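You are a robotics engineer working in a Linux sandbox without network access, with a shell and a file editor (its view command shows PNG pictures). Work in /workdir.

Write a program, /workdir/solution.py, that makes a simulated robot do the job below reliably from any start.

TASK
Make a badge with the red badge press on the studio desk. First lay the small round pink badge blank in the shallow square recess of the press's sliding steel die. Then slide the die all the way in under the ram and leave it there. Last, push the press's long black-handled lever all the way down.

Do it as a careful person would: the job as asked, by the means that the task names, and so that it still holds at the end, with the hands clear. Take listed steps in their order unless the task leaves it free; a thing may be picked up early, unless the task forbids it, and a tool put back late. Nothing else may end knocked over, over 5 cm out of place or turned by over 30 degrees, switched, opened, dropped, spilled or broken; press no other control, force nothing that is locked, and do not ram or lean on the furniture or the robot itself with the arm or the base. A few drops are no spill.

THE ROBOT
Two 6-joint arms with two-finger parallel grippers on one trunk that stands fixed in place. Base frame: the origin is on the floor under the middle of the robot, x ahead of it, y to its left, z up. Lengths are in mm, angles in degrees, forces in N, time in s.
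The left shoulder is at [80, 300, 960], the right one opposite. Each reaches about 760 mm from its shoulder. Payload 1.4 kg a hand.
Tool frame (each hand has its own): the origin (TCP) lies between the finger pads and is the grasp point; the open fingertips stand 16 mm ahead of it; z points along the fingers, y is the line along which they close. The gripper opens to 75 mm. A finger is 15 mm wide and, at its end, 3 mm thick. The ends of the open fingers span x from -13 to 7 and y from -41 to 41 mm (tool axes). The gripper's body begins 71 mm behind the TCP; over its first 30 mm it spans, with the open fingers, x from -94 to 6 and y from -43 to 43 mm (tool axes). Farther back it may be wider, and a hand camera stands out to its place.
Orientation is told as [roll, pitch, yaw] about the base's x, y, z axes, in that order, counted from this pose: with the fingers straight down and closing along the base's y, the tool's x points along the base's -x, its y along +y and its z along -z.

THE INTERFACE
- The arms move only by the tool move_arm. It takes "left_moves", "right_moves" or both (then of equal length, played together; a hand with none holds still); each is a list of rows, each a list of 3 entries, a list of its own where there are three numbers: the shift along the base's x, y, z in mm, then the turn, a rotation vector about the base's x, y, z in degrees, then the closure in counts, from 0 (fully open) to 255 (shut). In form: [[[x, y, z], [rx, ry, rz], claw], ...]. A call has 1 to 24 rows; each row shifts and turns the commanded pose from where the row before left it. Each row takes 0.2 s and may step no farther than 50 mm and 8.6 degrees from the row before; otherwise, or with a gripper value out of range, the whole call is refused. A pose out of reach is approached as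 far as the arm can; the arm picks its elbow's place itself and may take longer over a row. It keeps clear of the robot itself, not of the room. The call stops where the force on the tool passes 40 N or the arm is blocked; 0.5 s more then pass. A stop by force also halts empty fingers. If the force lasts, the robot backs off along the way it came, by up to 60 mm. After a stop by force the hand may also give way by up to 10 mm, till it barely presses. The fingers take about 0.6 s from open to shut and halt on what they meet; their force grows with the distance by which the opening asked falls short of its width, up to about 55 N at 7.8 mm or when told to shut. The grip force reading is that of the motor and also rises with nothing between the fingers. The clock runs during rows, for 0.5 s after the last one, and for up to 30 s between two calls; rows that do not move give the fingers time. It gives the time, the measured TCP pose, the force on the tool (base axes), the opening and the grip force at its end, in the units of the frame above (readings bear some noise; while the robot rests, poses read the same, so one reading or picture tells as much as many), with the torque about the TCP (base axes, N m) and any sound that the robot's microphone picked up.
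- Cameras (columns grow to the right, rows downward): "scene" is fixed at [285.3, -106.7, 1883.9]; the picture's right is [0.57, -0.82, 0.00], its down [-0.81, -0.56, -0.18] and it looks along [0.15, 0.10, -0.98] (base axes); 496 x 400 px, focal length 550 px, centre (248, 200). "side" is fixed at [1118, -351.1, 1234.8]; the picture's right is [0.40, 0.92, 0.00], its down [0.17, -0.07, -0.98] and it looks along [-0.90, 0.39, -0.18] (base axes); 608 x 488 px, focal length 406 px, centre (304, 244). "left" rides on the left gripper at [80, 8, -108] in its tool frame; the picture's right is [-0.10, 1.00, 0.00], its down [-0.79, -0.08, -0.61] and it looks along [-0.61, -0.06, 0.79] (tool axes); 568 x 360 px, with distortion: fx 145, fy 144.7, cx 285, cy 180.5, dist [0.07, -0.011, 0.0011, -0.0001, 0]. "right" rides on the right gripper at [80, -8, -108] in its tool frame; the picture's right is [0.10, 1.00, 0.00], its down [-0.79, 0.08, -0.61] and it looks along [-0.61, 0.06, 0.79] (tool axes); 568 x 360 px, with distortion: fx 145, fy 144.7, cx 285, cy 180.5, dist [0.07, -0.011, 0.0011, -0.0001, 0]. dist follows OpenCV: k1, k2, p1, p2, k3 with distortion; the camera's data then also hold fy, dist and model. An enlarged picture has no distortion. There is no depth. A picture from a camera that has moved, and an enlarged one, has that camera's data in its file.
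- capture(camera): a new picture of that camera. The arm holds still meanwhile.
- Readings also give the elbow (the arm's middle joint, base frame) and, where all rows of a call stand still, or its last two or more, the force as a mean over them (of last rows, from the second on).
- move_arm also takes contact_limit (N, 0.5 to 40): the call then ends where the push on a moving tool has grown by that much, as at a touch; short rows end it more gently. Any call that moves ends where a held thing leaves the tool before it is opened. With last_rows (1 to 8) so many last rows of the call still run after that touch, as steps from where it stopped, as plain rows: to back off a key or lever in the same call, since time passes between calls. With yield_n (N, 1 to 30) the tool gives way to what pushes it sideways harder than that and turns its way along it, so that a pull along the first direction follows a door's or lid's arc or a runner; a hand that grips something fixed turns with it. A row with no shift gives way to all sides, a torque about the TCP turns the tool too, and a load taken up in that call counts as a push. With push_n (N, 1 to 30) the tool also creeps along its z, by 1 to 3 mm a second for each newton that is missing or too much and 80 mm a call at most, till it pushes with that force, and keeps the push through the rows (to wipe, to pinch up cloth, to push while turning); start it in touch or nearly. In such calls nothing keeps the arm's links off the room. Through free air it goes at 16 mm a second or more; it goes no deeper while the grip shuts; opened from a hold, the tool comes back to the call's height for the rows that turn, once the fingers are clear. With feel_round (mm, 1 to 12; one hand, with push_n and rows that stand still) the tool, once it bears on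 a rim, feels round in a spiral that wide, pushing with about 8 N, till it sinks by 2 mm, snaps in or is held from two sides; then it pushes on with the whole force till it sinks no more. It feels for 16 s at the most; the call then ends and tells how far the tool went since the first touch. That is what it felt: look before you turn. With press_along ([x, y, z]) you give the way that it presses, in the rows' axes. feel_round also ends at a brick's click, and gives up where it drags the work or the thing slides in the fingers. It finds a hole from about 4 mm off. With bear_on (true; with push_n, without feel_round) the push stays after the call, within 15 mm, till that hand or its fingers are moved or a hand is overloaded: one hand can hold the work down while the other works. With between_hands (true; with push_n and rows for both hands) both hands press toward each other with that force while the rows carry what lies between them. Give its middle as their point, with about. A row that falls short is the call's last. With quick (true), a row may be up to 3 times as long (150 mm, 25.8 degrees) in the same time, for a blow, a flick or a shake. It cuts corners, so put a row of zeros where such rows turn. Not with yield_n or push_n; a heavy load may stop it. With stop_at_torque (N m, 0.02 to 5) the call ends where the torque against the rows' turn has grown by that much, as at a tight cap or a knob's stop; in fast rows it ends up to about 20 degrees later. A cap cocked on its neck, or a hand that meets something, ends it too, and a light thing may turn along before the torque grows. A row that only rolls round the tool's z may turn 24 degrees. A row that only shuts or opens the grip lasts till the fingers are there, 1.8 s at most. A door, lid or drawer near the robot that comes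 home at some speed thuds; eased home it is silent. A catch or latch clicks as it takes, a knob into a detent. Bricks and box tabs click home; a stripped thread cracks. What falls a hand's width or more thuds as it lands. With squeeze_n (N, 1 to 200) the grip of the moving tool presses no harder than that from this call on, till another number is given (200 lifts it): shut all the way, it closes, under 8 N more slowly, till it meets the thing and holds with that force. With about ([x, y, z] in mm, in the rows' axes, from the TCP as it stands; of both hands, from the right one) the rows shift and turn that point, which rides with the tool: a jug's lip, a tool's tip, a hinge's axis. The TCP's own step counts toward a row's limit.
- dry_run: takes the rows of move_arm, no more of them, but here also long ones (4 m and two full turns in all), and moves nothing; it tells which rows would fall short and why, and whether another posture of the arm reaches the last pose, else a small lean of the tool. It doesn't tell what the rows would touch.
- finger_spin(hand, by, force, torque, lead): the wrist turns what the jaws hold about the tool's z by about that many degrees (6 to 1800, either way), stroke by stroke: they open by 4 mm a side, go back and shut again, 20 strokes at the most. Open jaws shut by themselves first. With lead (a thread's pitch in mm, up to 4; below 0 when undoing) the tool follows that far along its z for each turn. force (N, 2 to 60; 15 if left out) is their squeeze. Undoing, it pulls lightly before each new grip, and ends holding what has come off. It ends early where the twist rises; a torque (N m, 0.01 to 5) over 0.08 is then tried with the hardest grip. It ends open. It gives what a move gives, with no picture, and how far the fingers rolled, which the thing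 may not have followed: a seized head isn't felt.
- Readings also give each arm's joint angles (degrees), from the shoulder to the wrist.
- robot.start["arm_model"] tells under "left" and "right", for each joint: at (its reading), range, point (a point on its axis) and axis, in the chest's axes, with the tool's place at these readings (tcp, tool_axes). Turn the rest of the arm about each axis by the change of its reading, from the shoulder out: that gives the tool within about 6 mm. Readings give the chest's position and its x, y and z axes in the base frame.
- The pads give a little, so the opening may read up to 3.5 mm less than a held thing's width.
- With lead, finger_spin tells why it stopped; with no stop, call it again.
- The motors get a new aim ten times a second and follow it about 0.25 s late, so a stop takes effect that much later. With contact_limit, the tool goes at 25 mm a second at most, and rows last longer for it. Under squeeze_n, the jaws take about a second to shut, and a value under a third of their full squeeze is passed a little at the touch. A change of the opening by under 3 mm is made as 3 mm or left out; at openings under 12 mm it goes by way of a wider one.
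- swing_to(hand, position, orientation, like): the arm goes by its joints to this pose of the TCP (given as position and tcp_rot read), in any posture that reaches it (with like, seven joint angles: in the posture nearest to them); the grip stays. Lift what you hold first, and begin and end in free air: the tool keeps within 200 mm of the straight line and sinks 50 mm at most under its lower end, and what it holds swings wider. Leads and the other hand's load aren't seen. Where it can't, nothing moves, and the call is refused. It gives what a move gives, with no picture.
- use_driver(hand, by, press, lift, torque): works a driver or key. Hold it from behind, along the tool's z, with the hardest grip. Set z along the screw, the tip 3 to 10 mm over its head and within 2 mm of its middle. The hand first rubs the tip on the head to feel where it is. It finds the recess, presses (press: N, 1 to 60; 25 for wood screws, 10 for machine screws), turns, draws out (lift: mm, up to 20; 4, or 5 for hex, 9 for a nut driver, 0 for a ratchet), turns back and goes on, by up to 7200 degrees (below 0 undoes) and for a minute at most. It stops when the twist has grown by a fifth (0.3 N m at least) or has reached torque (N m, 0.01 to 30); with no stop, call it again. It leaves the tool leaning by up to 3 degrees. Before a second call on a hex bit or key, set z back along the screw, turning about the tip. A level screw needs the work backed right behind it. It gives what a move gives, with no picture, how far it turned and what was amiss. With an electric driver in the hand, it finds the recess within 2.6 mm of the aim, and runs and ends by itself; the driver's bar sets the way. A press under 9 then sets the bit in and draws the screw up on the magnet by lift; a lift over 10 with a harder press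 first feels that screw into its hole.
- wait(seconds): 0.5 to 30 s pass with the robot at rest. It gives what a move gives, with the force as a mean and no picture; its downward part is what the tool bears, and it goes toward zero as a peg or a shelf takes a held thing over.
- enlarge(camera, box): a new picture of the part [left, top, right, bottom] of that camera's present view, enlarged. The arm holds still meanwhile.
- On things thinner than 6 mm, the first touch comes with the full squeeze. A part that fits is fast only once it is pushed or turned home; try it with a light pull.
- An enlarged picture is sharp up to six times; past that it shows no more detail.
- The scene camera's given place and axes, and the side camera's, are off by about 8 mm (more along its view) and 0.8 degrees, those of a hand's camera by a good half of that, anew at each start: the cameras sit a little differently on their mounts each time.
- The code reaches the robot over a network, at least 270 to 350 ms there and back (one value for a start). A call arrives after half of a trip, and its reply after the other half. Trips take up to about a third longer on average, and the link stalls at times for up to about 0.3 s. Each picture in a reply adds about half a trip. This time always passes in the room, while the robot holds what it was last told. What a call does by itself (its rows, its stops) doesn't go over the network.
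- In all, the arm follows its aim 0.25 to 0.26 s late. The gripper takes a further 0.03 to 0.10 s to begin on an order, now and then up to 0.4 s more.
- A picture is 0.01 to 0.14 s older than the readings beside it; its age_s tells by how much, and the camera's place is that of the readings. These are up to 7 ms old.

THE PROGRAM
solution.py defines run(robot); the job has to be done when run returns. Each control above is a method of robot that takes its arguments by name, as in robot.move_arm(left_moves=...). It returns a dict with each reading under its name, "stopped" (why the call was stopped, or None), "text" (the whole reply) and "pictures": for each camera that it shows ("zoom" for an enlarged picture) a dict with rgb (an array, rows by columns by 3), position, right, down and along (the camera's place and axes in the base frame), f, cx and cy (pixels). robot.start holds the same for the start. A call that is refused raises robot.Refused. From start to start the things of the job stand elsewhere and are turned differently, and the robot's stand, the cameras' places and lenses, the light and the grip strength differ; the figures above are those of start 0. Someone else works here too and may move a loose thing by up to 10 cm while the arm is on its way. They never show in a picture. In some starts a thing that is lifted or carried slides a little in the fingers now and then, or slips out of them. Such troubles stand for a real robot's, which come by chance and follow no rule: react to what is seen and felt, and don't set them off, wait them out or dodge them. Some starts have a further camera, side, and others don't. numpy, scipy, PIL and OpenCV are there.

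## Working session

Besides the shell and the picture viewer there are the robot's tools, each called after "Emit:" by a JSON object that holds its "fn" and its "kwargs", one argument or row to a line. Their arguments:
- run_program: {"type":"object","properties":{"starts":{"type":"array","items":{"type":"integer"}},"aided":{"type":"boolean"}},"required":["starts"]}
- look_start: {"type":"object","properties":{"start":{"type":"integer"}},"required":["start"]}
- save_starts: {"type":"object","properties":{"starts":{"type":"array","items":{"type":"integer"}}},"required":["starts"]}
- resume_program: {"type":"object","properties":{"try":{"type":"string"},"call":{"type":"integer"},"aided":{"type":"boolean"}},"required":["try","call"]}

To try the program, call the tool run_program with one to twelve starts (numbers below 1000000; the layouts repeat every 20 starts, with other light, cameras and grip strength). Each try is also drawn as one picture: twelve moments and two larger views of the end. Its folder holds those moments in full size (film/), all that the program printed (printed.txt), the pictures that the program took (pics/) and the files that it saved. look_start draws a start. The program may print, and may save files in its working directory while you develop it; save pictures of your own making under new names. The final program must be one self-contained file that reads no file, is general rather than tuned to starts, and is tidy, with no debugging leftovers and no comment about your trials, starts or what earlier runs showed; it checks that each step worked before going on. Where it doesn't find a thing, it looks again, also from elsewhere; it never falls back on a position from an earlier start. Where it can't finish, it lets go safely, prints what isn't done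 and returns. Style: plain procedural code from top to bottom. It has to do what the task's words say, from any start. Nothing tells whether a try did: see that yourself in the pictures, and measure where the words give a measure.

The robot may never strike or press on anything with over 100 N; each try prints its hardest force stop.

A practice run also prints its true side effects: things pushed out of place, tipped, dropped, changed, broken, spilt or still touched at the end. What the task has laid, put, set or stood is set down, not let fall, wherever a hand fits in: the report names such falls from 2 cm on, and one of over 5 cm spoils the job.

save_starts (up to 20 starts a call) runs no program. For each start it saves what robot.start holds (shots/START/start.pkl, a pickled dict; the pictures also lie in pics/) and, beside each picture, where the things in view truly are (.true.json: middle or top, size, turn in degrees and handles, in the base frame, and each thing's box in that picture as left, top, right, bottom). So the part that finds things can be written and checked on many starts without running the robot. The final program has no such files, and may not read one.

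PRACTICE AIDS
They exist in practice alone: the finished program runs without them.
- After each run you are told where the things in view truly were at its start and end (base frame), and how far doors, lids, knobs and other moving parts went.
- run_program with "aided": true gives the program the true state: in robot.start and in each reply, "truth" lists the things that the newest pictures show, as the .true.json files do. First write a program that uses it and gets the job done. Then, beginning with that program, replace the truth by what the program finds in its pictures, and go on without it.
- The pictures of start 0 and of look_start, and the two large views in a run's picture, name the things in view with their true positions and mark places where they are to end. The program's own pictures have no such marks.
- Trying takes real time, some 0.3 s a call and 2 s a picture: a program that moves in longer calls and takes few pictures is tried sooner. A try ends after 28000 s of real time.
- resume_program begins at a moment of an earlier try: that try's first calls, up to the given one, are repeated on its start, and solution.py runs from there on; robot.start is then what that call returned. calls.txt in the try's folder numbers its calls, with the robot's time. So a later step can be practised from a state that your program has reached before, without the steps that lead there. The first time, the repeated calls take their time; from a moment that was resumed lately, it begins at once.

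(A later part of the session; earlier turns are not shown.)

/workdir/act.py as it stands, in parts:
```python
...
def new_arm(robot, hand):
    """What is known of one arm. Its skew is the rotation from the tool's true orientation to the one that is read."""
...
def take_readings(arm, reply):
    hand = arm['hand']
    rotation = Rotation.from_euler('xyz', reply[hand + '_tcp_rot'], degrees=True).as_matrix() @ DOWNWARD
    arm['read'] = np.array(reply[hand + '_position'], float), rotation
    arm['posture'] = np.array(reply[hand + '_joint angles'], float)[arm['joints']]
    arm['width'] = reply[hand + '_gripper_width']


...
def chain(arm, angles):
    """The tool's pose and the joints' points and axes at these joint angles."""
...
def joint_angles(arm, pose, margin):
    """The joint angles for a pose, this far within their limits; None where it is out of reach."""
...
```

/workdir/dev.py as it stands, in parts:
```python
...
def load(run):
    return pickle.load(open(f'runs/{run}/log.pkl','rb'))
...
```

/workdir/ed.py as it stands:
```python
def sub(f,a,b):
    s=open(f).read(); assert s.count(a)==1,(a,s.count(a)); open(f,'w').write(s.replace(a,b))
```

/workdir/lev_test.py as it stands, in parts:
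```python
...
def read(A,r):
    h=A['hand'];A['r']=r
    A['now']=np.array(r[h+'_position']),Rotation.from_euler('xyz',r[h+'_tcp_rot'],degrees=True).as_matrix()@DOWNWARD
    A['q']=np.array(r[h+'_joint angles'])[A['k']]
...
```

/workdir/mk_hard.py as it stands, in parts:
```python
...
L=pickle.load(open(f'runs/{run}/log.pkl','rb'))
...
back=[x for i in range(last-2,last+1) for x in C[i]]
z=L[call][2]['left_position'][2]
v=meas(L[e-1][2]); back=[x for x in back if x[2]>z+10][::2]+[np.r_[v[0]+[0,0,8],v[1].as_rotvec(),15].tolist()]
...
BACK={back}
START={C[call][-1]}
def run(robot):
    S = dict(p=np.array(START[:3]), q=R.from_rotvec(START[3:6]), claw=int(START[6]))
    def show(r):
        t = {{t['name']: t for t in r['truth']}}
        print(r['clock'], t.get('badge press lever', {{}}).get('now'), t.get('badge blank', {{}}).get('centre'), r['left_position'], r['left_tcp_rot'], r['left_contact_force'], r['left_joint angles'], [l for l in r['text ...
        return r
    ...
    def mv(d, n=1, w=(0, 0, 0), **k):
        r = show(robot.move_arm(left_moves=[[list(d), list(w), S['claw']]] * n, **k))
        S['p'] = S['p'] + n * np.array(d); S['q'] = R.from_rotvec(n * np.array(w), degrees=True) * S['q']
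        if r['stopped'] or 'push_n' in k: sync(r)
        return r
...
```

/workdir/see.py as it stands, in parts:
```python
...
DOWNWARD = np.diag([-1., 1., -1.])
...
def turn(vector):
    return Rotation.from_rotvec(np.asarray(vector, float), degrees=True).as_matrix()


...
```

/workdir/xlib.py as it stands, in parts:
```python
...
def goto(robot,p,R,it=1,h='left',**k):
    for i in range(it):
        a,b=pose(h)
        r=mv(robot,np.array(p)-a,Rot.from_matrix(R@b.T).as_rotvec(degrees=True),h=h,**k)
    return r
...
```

Emit:
{"fn": "resume_program", "kwargs": {
  "try": "036_start206",
  "call": 117,
  "aided": true
}}

```text
start 206: the program ran to its end; ended at 203 s after 9 calls; force stops 0; side effects: none; picture: runs/049_start206/film.png
truly, at the start (base frame, mm): badge blank middle [583.0, 89.0, 747.0], turned -159.0 degrees; badge press die cup top [537.0, -113.0, 782.0], turned -135.0 degrees; badge press die middle [534.0, -110.0, 774.0], slid to 0.0 (shut 0.0, open 115.0); badge press lever middle [593.0, -169.0, 1084.0], turned to -0.0 degrees (shut 0.0, open 55.0); plectrum middle [389.0, -162.0, 746.0], turned -135.0 degrees; badge press ram middle [619.0, -194.0, 845.0], slid to 0.0 (shut 0.0, open 29.0); badge press middle [594.0, -170.0, 840.0], turned -135.0 degrees; near monitor speaker middle [834.0, 244.0, 960.0], turned -14.0 degrees; keyboard pitch wheel middle [787.0, -91.0, 804.0], turned to -0.0 degrees (shut -40.0, open 40.0)
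truly, at the end (base frame, mm): badge blank middle [620.0, -195.0, 784.0], turned 168.0 degrees; badge press die cup top [619.0, -195.0, 782.0], turned -135.0 degrees; badge press die middle [616.0, -191.0, 774.0], slid to 115.0 (shut 0.0, open 115.0); badge press lever middle [593.0, -169.0, 1084.0], turned to -0.0 degrees (shut 0.0, open 55.0); badge press ram middle [619.0, -195.0, 845.0], slid to 0.0 (shut 0.0, open 29.0); badge press middle [594.0, -170.0, 840.0], turned -135.0 degrees; plectrum middle [389.0, -162.0, 746.0], turned -135.0 degrees; keyboard pitch wheel middle [787.0, -91.0, 804.0], turned to -0.0 degrees (shut -40.0, open 40.0); keyboard modulation wheel middle [802.0, -106.0, 804.0], turned to -0.0 degrees (shut -40.0, open 40.0); c two key middle [819.0, -129.0, 798.0], slid to -0.0 (shut 0.0, open 9.0); d two key middle [832.0, -152.0, 798.0], slid to -0.0 (shut 0.0, open 9.0); c sharp two key middle [850.0, -116.0, 804.0], slid to -0.0 (shut 0.0, open 9.0); e two key middle [855.0, -164.0, 798.0], slid to -0.0 (shut 0.0, open 9.0); d sharp two key middle [867.0, -133.0, 804.0], slid to -0.0 (shut 0.0, open 9.0); f two key middle [869.0, -178.0, 798.0], slid to -0.0 (shut 0.0, open 9.0); g two key middle [881.0, -201.0, 798.0], slid to -0.0 (shut 0.0, open 9.0)
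truly, parts that move: badge press die slides from 0 (shut) to 115 (open) mm: 0 at the start, 0 to 115 on the way, 115 at the end; badge press lever turns from 0 (shut) to 55 (open) degrees: -0 at the start, -0 to 51.2 on the way, -0 at the end; badge press ram slides from 0 (shut) to 29 (open) mm: 0 at the start, 0 to 27 on the way, 0 at the end; keyboard pitch wheel turns from -40 (shut) to 40 (open) degrees: -0 at the start, -0 to -0 on the way, -0 at the end; keyboard modulation wheel turns from -40 (shut) to 40 (open) degrees: -0 at the start, -0 to -0 on the way, -0 at the end; c two key slides from 0 (shut) to 9 (open) mm: -0 at the start, -0 to -0 on the way, -0 at the end; d two key slides from 0 (shut) to 9 (open) mm: -0 at the start, -0 to -0 on the way, -0 at the end; c sharp two key slides from 0 (shut) to 9 (open) mm: -0 at the start, -0 to -0 on the way, -0 at the end
185.0 51.2 None [491.5, -117.7, 900.4] [28.3, -1.8, -135.3] [-4.6, 2.6, 24.7] [48.2, 54.4, 0.0, 49.4, 47.7, 89.9, -86.5] []
186.5 45.5 None [498.3, -119.4, 932.4] [29.8, 0.4, -134.5] [-2.9, 3.4, 8.8] [48.5, 55.8, 0.0, 40.7, 53.8, 92.3, -86.8] ['stops so far: 1', 'stopped in row 1 (left hand): the arm was blocked (hand on something outside); the commanded pose is now the measured one']
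187.9 45.3 None [498.7, -119.5, 933.4] [29.9, 0.3, -134.5] [-4.2, 3.8, 8.2] [48.5, 55.7, 0.0, 40.6, 53.8, 92.3, -86.7] ['stops so far: 1']
189.0 32.2 None [513.4, -134.1, 988.7] [39.7, -0.2, -134.5] [3.3, -3.5, 9.3] [48.4, 52.3, 0.0, 39.5, 48.6, 92.3, -87.0] ['stops so far: 1']
190.2 28.1 None [517.2, -140.4, 1004.3] [41.8, -0.1, -135.1] [-5.7, 6.5, 0.9] [48.5, 53.4, 0.0, 35.2, 49.6, 92.2, -87.5] ['stops so far: 1']
203.0 -0.0 [620.0, -195.0, 784.0] [511.8, -82.8, 866.1] [-4.0, -42.9, -67.1] [-6.7, 3.6, -0.3] [35.2, 54.2, 0.0, 58.1, 31.3, 65.3, -25.2] ['stops so far: 1']
```

```bash
cd /workdir; python3 - <<'E'
from ed import sub
sub('mk_hard.py',"START={C[call][-1]}\n","START={C[call][-1]}\nC={ {i:C[i][-1] for i in C if i>anchor} }\n")
sub('mk_hard.py',"    {mode}\n","""    def goto(i, n, extra=0, **k):
        x = C[i]
        return mv(((np.array(x[:3]) - [0, 0, extra] - S['p']) / n).tolist(), n, ((R.from_rotvec(x[3:6]) * S['q'].inv()).as_rotvec(degrees=True) / n).tolist(), **k)
    {mode}
""")
sub('mk_hard.py',"z=L[call][2]['left_position'][2]","z=L[last-3][2]['left_position'][2]")
sub('mk_hard.py',"r['left_tcp_rot'], r['left_contact_force'], r['left_joint angles'],","r['left_contact_force'],")
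E
python3 mk_hard.py 036_start206 112 "goto(117, 1, 12, quick=True)"
```

```text
(no output)
```

Emit:
{"fn": "resume_program", "kwargs": {
  "try": "036_start206",
  "call": 112,
  "aided": true
}}

```text
start 206: the program ran to its end; ended at 189 s after 5 calls; force stops 1, the hardest at 113 N; side effects: none; picture: runs/050_start206/film.png
truly, at the start (base frame, mm): badge blank middle [583.0, 89.0, 747.0], turned -159.0 degrees; badge press die cup top [537.0, -113.0, 782.0], turned -135.0 degrees; badge press die middle [534.0, -110.0, 774.0], slid to 0.0 (shut 0.0, open 115.0); badge press lever middle [593.0, -169.0, 1084.0], turned to -0.0 degrees (shut 0.0, open 55.0); plectrum middle [389.0, -162.0, 746.0], turned -135.0 degrees; badge press ram middle [619.0, -194.0, 845.0], slid to 0.0 (shut 0.0, open 29.0); badge press middle [594.0, -170.0, 840.0], turned -135.0 degrees; near monitor speaker middle [834.0, 244.0, 960.0], turned -14.0 degrees; keyboard pitch wheel middle [787.0, -91.0, 804.0], turned to -0.0 degrees (shut -40.0, open 40.0)
truly, at the end (base frame, mm): badge blank middle [620.0, -195.0, 784.0], turned 168.0 degrees; badge press die cup top [619.0, -194.0, 782.0], turned -135.0 degrees; badge press die middle [616.0, -191.0, 774.0], slid to 115.0 (shut 0.0, open 115.0); badge press lever middle [593.0, -169.0, 1084.0], turned to -0.0 degrees (shut 0.0, open 55.0); badge press ram middle [619.0, -194.0, 845.0], slid to 0.0 (shut 0.0, open 29.0); badge press middle [594.0, -170.0, 840.0], turned -135.0 degrees; plectrum middle [389.0, -162.0, 746.0], turned -135.0 degrees; keyboard pitch wheel middle [787.0, -91.0, 804.0], turned to -0.0 degrees (shut -40.0, open 40.0); keyboard modulation wheel middle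 [802.0, -106.0, 804.0], turned to -0.0 degrees (shut -40.0, open 40.0); c two key middle [819.0, -129.0, 798.0], slid to -0.0 (shut 0.0, open 9.0); d two key middle [832.0, -152.0, 798.0], slid to -0.0 (shut 0.0, open 9.0); c sharp two key middle [850.0, -116.0, 804.0], slid to -0.0 (shut 0.0, open 9.0); e two key middle [855.0, -164.0, 798.0], slid to -0.0 (shut 0.0, open 9.0); d sharp two key middle [867.0, -133.0, 804.0], slid to -0.0 (shut 0.0, open 9.0); f two key middle [869.0, -178.0, 798.0], slid to -0.0 (shut 0.0, open 9.0); g two key middle [881.0, -201.0, 798.0], slid to -0.0 (shut 0.0, open 9.0)
truly, parts that move: badge press die slides from 0 (shut) to 115 (open) mm: 0 at the start, 0 to 115 on the way, 115 at the end; badge press lever turns from 0 (shut) to 55 (open) degrees: -0 at the start, -0 to 42.6 on the way, -0 at the end; badge press ram slides from 0 (shut) to 29 (open) mm: 0 at the start, 0 to 22.4 on the way, 0 at the end; keyboard pitch wheel turns from -40 (shut) to 40 (open) degrees: -0 at the start, -0 to -0 on the way, -0 at the end; keyboard modulation wheel turns from -40 (shut) to 40 (open) degrees: -0 at the start, -0 to -0 on the way, -0 at the end; c two key slides from 0 (shut) to 9 (open) mm: -0 at the start, -0 to -0 on the way, -0 at the end; d two key slides from 0 (shut) to 9 (open) mm: -0 at the start, -0 to -0 on the way, -0 at the end; c sharp two key slides from 0 (shut) to 9 (open) mm: -0 at the start, -0 to -0 on the way, -0 at the end
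176.6 41.6 [620.0, -195.0, 784.0] [504.2, -125.7, 951.3] [-1.7, 2.5, 7.8] ['stops so far: 1, the hardest at 113 N', 'stopped in row 1 (left hand): the force on the tool passed its limit at 113 N (the readings are from after the stop); the commanded pose is now the measured one']
188.9 -0.0 [620.0, -195.0, 784.0] [507.4, -77.9, 857.7] [-7.2, 4.1, 0.0] ['stops so far: 1, the hardest at 113 N']
```

```bash
cd /workdir; python3 mk_hard.py 036_start206 112 "goto(117, 3, 12)"; python3 - <<'E'
import numpy as np
s=open('/workdir/solution.py').read()
exec(s[:s.index('def run')])
for i in range(108,118): print(i,np.round(C[i][:3]))
E
```

```text
108 [ 520. -135.  989.]
109 [ 507. -123.  960.]
110 [ 496. -114.  934.]
111 [ 486. -105.  905.]
112 [477. -98. 877.]
113 [475. -97. 853.]
114 [466. -90. 838.]
115 [457. -82. 814.]
116 [450. -75. 801.]
117 [446. -72. 795.]
```

Emit:
{"fn": "resume_program", "kwargs": {
  "try": "036_start206",
  "call": 112,
  "aided": true
}}

```text
start 206: the program ran to its end; ended at 190 s after 5 calls; force stops 0; side effects: none; picture: runs/051_start206/film.png
truly, at the start (base frame, mm): badge blank middle [583.0, 89.0, 747.0], turned -159.0 degrees; badge press die cup top [537.0, -113.0, 782.0], turned -135.0 degrees; badge press die middle [534.0, -110.0, 774.0], slid to 0.0 (shut 0.0, open 115.0); badge press lever middle [593.0, -169.0, 1084.0], turned to -0.0 degrees (shut 0.0, open 55.0); plectrum middle [389.0, -162.0, 746.0], turned -135.0 degrees; badge press ram middle [619.0, -194.0, 845.0], slid to 0.0 (shut 0.0, open 29.0); badge press middle [594.0, -170.0, 840.0], turned -135.0 degrees; near monitor speaker middle [834.0, 244.0, 960.0], turned -14.0 degrees; keyboard pitch wheel middle [787.0, -91.0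, 804.0], turned to -0.0 degrees (shut -40.0, open 40.0)
truly, at the end (base frame, mm): badge blank middle [620.0, -195.0, 784.0], turned 168.0 degrees; badge press die cup top [619.0, -194.0, 782.0], turned -135.0 degrees; badge press die middle [616.0, -191.0, 774.0], slid to 115.0 (shut 0.0, open 115.0); badge press lever middle [593.0, -169.0, 1084.0], turned to -0.0 degrees (shut 0.0, open 55.0); badge press ram middle [619.0, -194.0, 845.0], slid to 0.0 (shut 0.0, open 29.0); badge press middle [594.0, -170.0, 840.0], turned -135.0 degrees; plectrum middle [389.0, -162.0, 746.0], turned -135.0 degrees; keyboard pitch wheel middle [787.0, -91.0, 804.0], turned to -0.0 degrees (shut -40.0, open 40.0); keyboard modulation wheel middle [802.0, -106.0, 804.0], turned to -0.0 degrees (shut -40.0, open 40.0); c two key middle [819.0, -129.0, 798.0], slid to -0.0 (shut 0.0, open 9.0); d two key middle [832.0, -152.0, 798.0], slid to -0.0 (shut 0.0, open 9.0); c sharp two key middle [850.0, -116.0, 804.0], slid to -0.0 (shut 0.0, open 9.0); e two key middle [855.0, -164.0, 798.0], slid to -0.0 (shut 0.0, open 9.0); d sharp two key middle [867.0, -133.0, 804.0], slid to -0.0 (shut 0.0, open 9.0); f two key middle [869.0, -178.0, 798.0], slid to -0.0 (shut 0.0, open 9.0); g two key middle [881.0, -201.0, 798.0], slid to -0.0 (shut 0.0, open 9.0)
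truly, parts that move: badge press die slides from 0 (shut) to 115 (open) mm: 0 at the start, 0 to 115 on the way, 115 at the end; badge press lever turns from 0 (shut) to 55 (open) degrees: -0 at the start, -0 to 51.2 on the way, -0 at the end; badge press ram slides from 0 (shut) to 29 (open) mm: 0 at the start, 0 to 27 on the way, 0 at the end; keyboard pitch wheel turns from -40 (shut) to 40 (open) degrees: -0 at the start, -0 to -0 on the way, -0 at the end; keyboard modulation wheel turns from -40 (shut) to 40 (open) degrees: -0 at the start, -0 to -0 on the way, -0 at the end; c two key slides from 0 (shut) to 9 (open) mm: -0 at the start, -0 to -0 on the way, -0 at the end; d two key slides from 0 (shut) to 9 (open) mm: -0 at the start, -0 to -0 on the way, -0 at the end; c sharp two key slides from 0 (shut) to 9 (open) mm: -0 at the start, -0 to -0 on the way, -0 at the end
176.8 51.2 None [492.0, -117.9, 902.2] [-3.3, 3.3, 22.6] []
190.0 -0.0 [620.0, -195.0, 784.0] [522.7, -90.8, 902.8] [-7.8, 5.0, -1.1] []
```

```bash
cd /workdir; cat > t42.py <<'E'
import pickle,sys,numpy as np
exec(open('see.py').read()+open('act.py').read())
def note(*a):pass
np.set_printoptions(precision=2,suppress=True,linewidth=170)
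class Rb: pass
def meas(r): return np.array(r['left_position'],float),Rotation.from_euler('xyz',r['left_tcp_rot'],degrees=True).as_matrix()@DOWNWARD
for run in sys.argv[1:]:
    L=pickle.load(open(f'runs/{run}/log.pkl','rb')); rb=Rb(); rb.start=L[0][2]; arm=new_arm(rb,'left')
    anchor=[i for i,(n,k,r) in enumerate(L) if n=='enlarge'][-1]-1
    D,T=[],[]
    for i in range(anchor,len(L)):
        n,k,r=L[i]
        if n!='move_arm': continue
        for d,w,c in k['left_moves']:
            if i>anchor: p,q=p+d,turn(w)@q
        if i==anchor or r['stopped']: p,q=meas(r)
        take_readings(arm,r)
        a0=joint_angles(arm,arm['read'],0.); a=joint_angles(arm,(p,q),0.)
        if a is None or a0 is None: continue
        tool,pts,ax=chain(arm,arm['posture'])
        tau=-(np.cross(ax,tool[0]-pts)@r['left_contact_force']/1000+ax@r['left_ft_torque'])
        D.append(a-a0);T.append(tau)
    D,T=np.array(D),np.array(T)
    f=[np.polyfit(np.radians(D[:,j]),T[:,j],1) for j in range(6)]
    print(run,'K',np.array([x[0] for x in f]),'off',np.array([x[1] for x in f]),'res',np.array([np.std(np.polyval(f[j],np.radians(D[:,j]))-T[:,j]) for j in range(6)]))
    j=T[:,1].argmax(); print('   max tau',T[j],'dq',D[j])
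E
python3 t42.py 036_start206 036_start205 036_start251 036_start222 026_start122 026_start127 026_start128
```

```text
036_start206 K [55.33 91.38 54.14  7.72  7.42  7.41] off [ 0.01  1.77 -1.85  0.24 -0.1   0.04] res [0.35 1.08 1.19 0.86 0.19 0.16]
   max tau [-1.   11.57  6.75  1.5  -0.4   0.28] dq [-0.46  6.09  7.23  4.74 -2.71  1.19]
036_start205 K [73.3  81.89 64.93 12.43 12.03 11.17] off [ 0.61  1.96 -2.92  0.26  0.16  0.03] res [0.41 0.96 1.27 0.94 0.21 0.18]
   max tau [-1.25 13.79  7.92  1.09 -1.    0.37] dq [-1.37  7.78  9.    2.91 -5.65  1.32]
036_start251 K [188.86  93.29  50.67   9.21   7.62  12.64] off [ 0.11  0.94 -0.91  0.13 -0.15 -0.12] res [0.43 0.77 1.19 0.72 0.21 0.14]
   max tau [-0.24 12.09  6.67  1.34 -0.57  0.32] dq [-0.16  6.71  6.19  1.73 -2.44  1.54]
036_start222 K [ 3.33 73.18 77.51 16.01  8.68 12.48] off [-0.2   0.88 -1.24 -0.06 -0.1  -0.18] res [0.2  0.57 0.84 0.53 0.18 0.12]
   max tau [-0.05  5.98  5.93  0.18 -1.01  0.24] dq [ 0.35  3.97  5.57  2.4  -5.03  2.39]
026_start122 K [ 5.21 76.85 85.36 17.03  8.45 13.05] off [-0.2   0.07  0.02 -0.13 -0.06 -0.15] res [0.3  0.55 0.82 0.48 0.14 0.12]
   max tau [-0.67  6.47  7.46  0.99 -0.78  0.36] dq [ 0.03  4.75  4.65  3.35 -4.99  2.18]
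026_start127 K [57.22 87.2  58.82 14.43  8.9  12.39] off [-0.32  2.71 -2.43  0.41 -0.05 -0.07] res [0.54 1.35 1.48 1.11 0.21 0.2 ]
   max tau [-1.59 11.22  5.6  -0.11 -0.78 -0.01] dq [-0.52  5.98  7.9   0.13 -5.58  0.89]
026_start128 K [-72.04  81.55  62.95  12.9    9.41   8.97] off [ 0.1   1.94 -1.76  0.21 -0.08  0.  ] res [0.45 0.78 0.89 0.66 0.34 0.14]
   max tau [-0.46 11.86  6.28  0.99 -0.58  0.37] dq [-0.04  6.67  6.89  3.13 -4.36  2.04]
```

```bash
cd /workdir; python3 - <<'E'
import pickle, cv2, numpy as np
L=pickle.load(open('runs/036_start251/log.pkl','rb'))
s=L[0][2]['pictures']; print(list(s))
a=np.ascontiguousarray(s['side']['rgb'][...,::-1]); b=np.ascontiguousarray(s['scene']['rgb'][...,::-1])
c=np.ascontiguousarray(L[191][2]['pictures']['zoom']['rgb'][...,::-1])
f=cv2.imread(sorted(__import__('glob').glob('runs/036_start251/film/*'))[-2])
print(f.shape)
im=np.vstack([np.hstack([cv2.resize(a,(608,488)),cv2.resize(b,(608,488))]),np.hstack([cv2.resize(c,(608,384)),cv2.resize(f,(608,384))])])
cv2.imwrite('pics/m.png',im)
E
```

```text
['scene', 'right', 'left', 'side']
(400, 640, 3)
```

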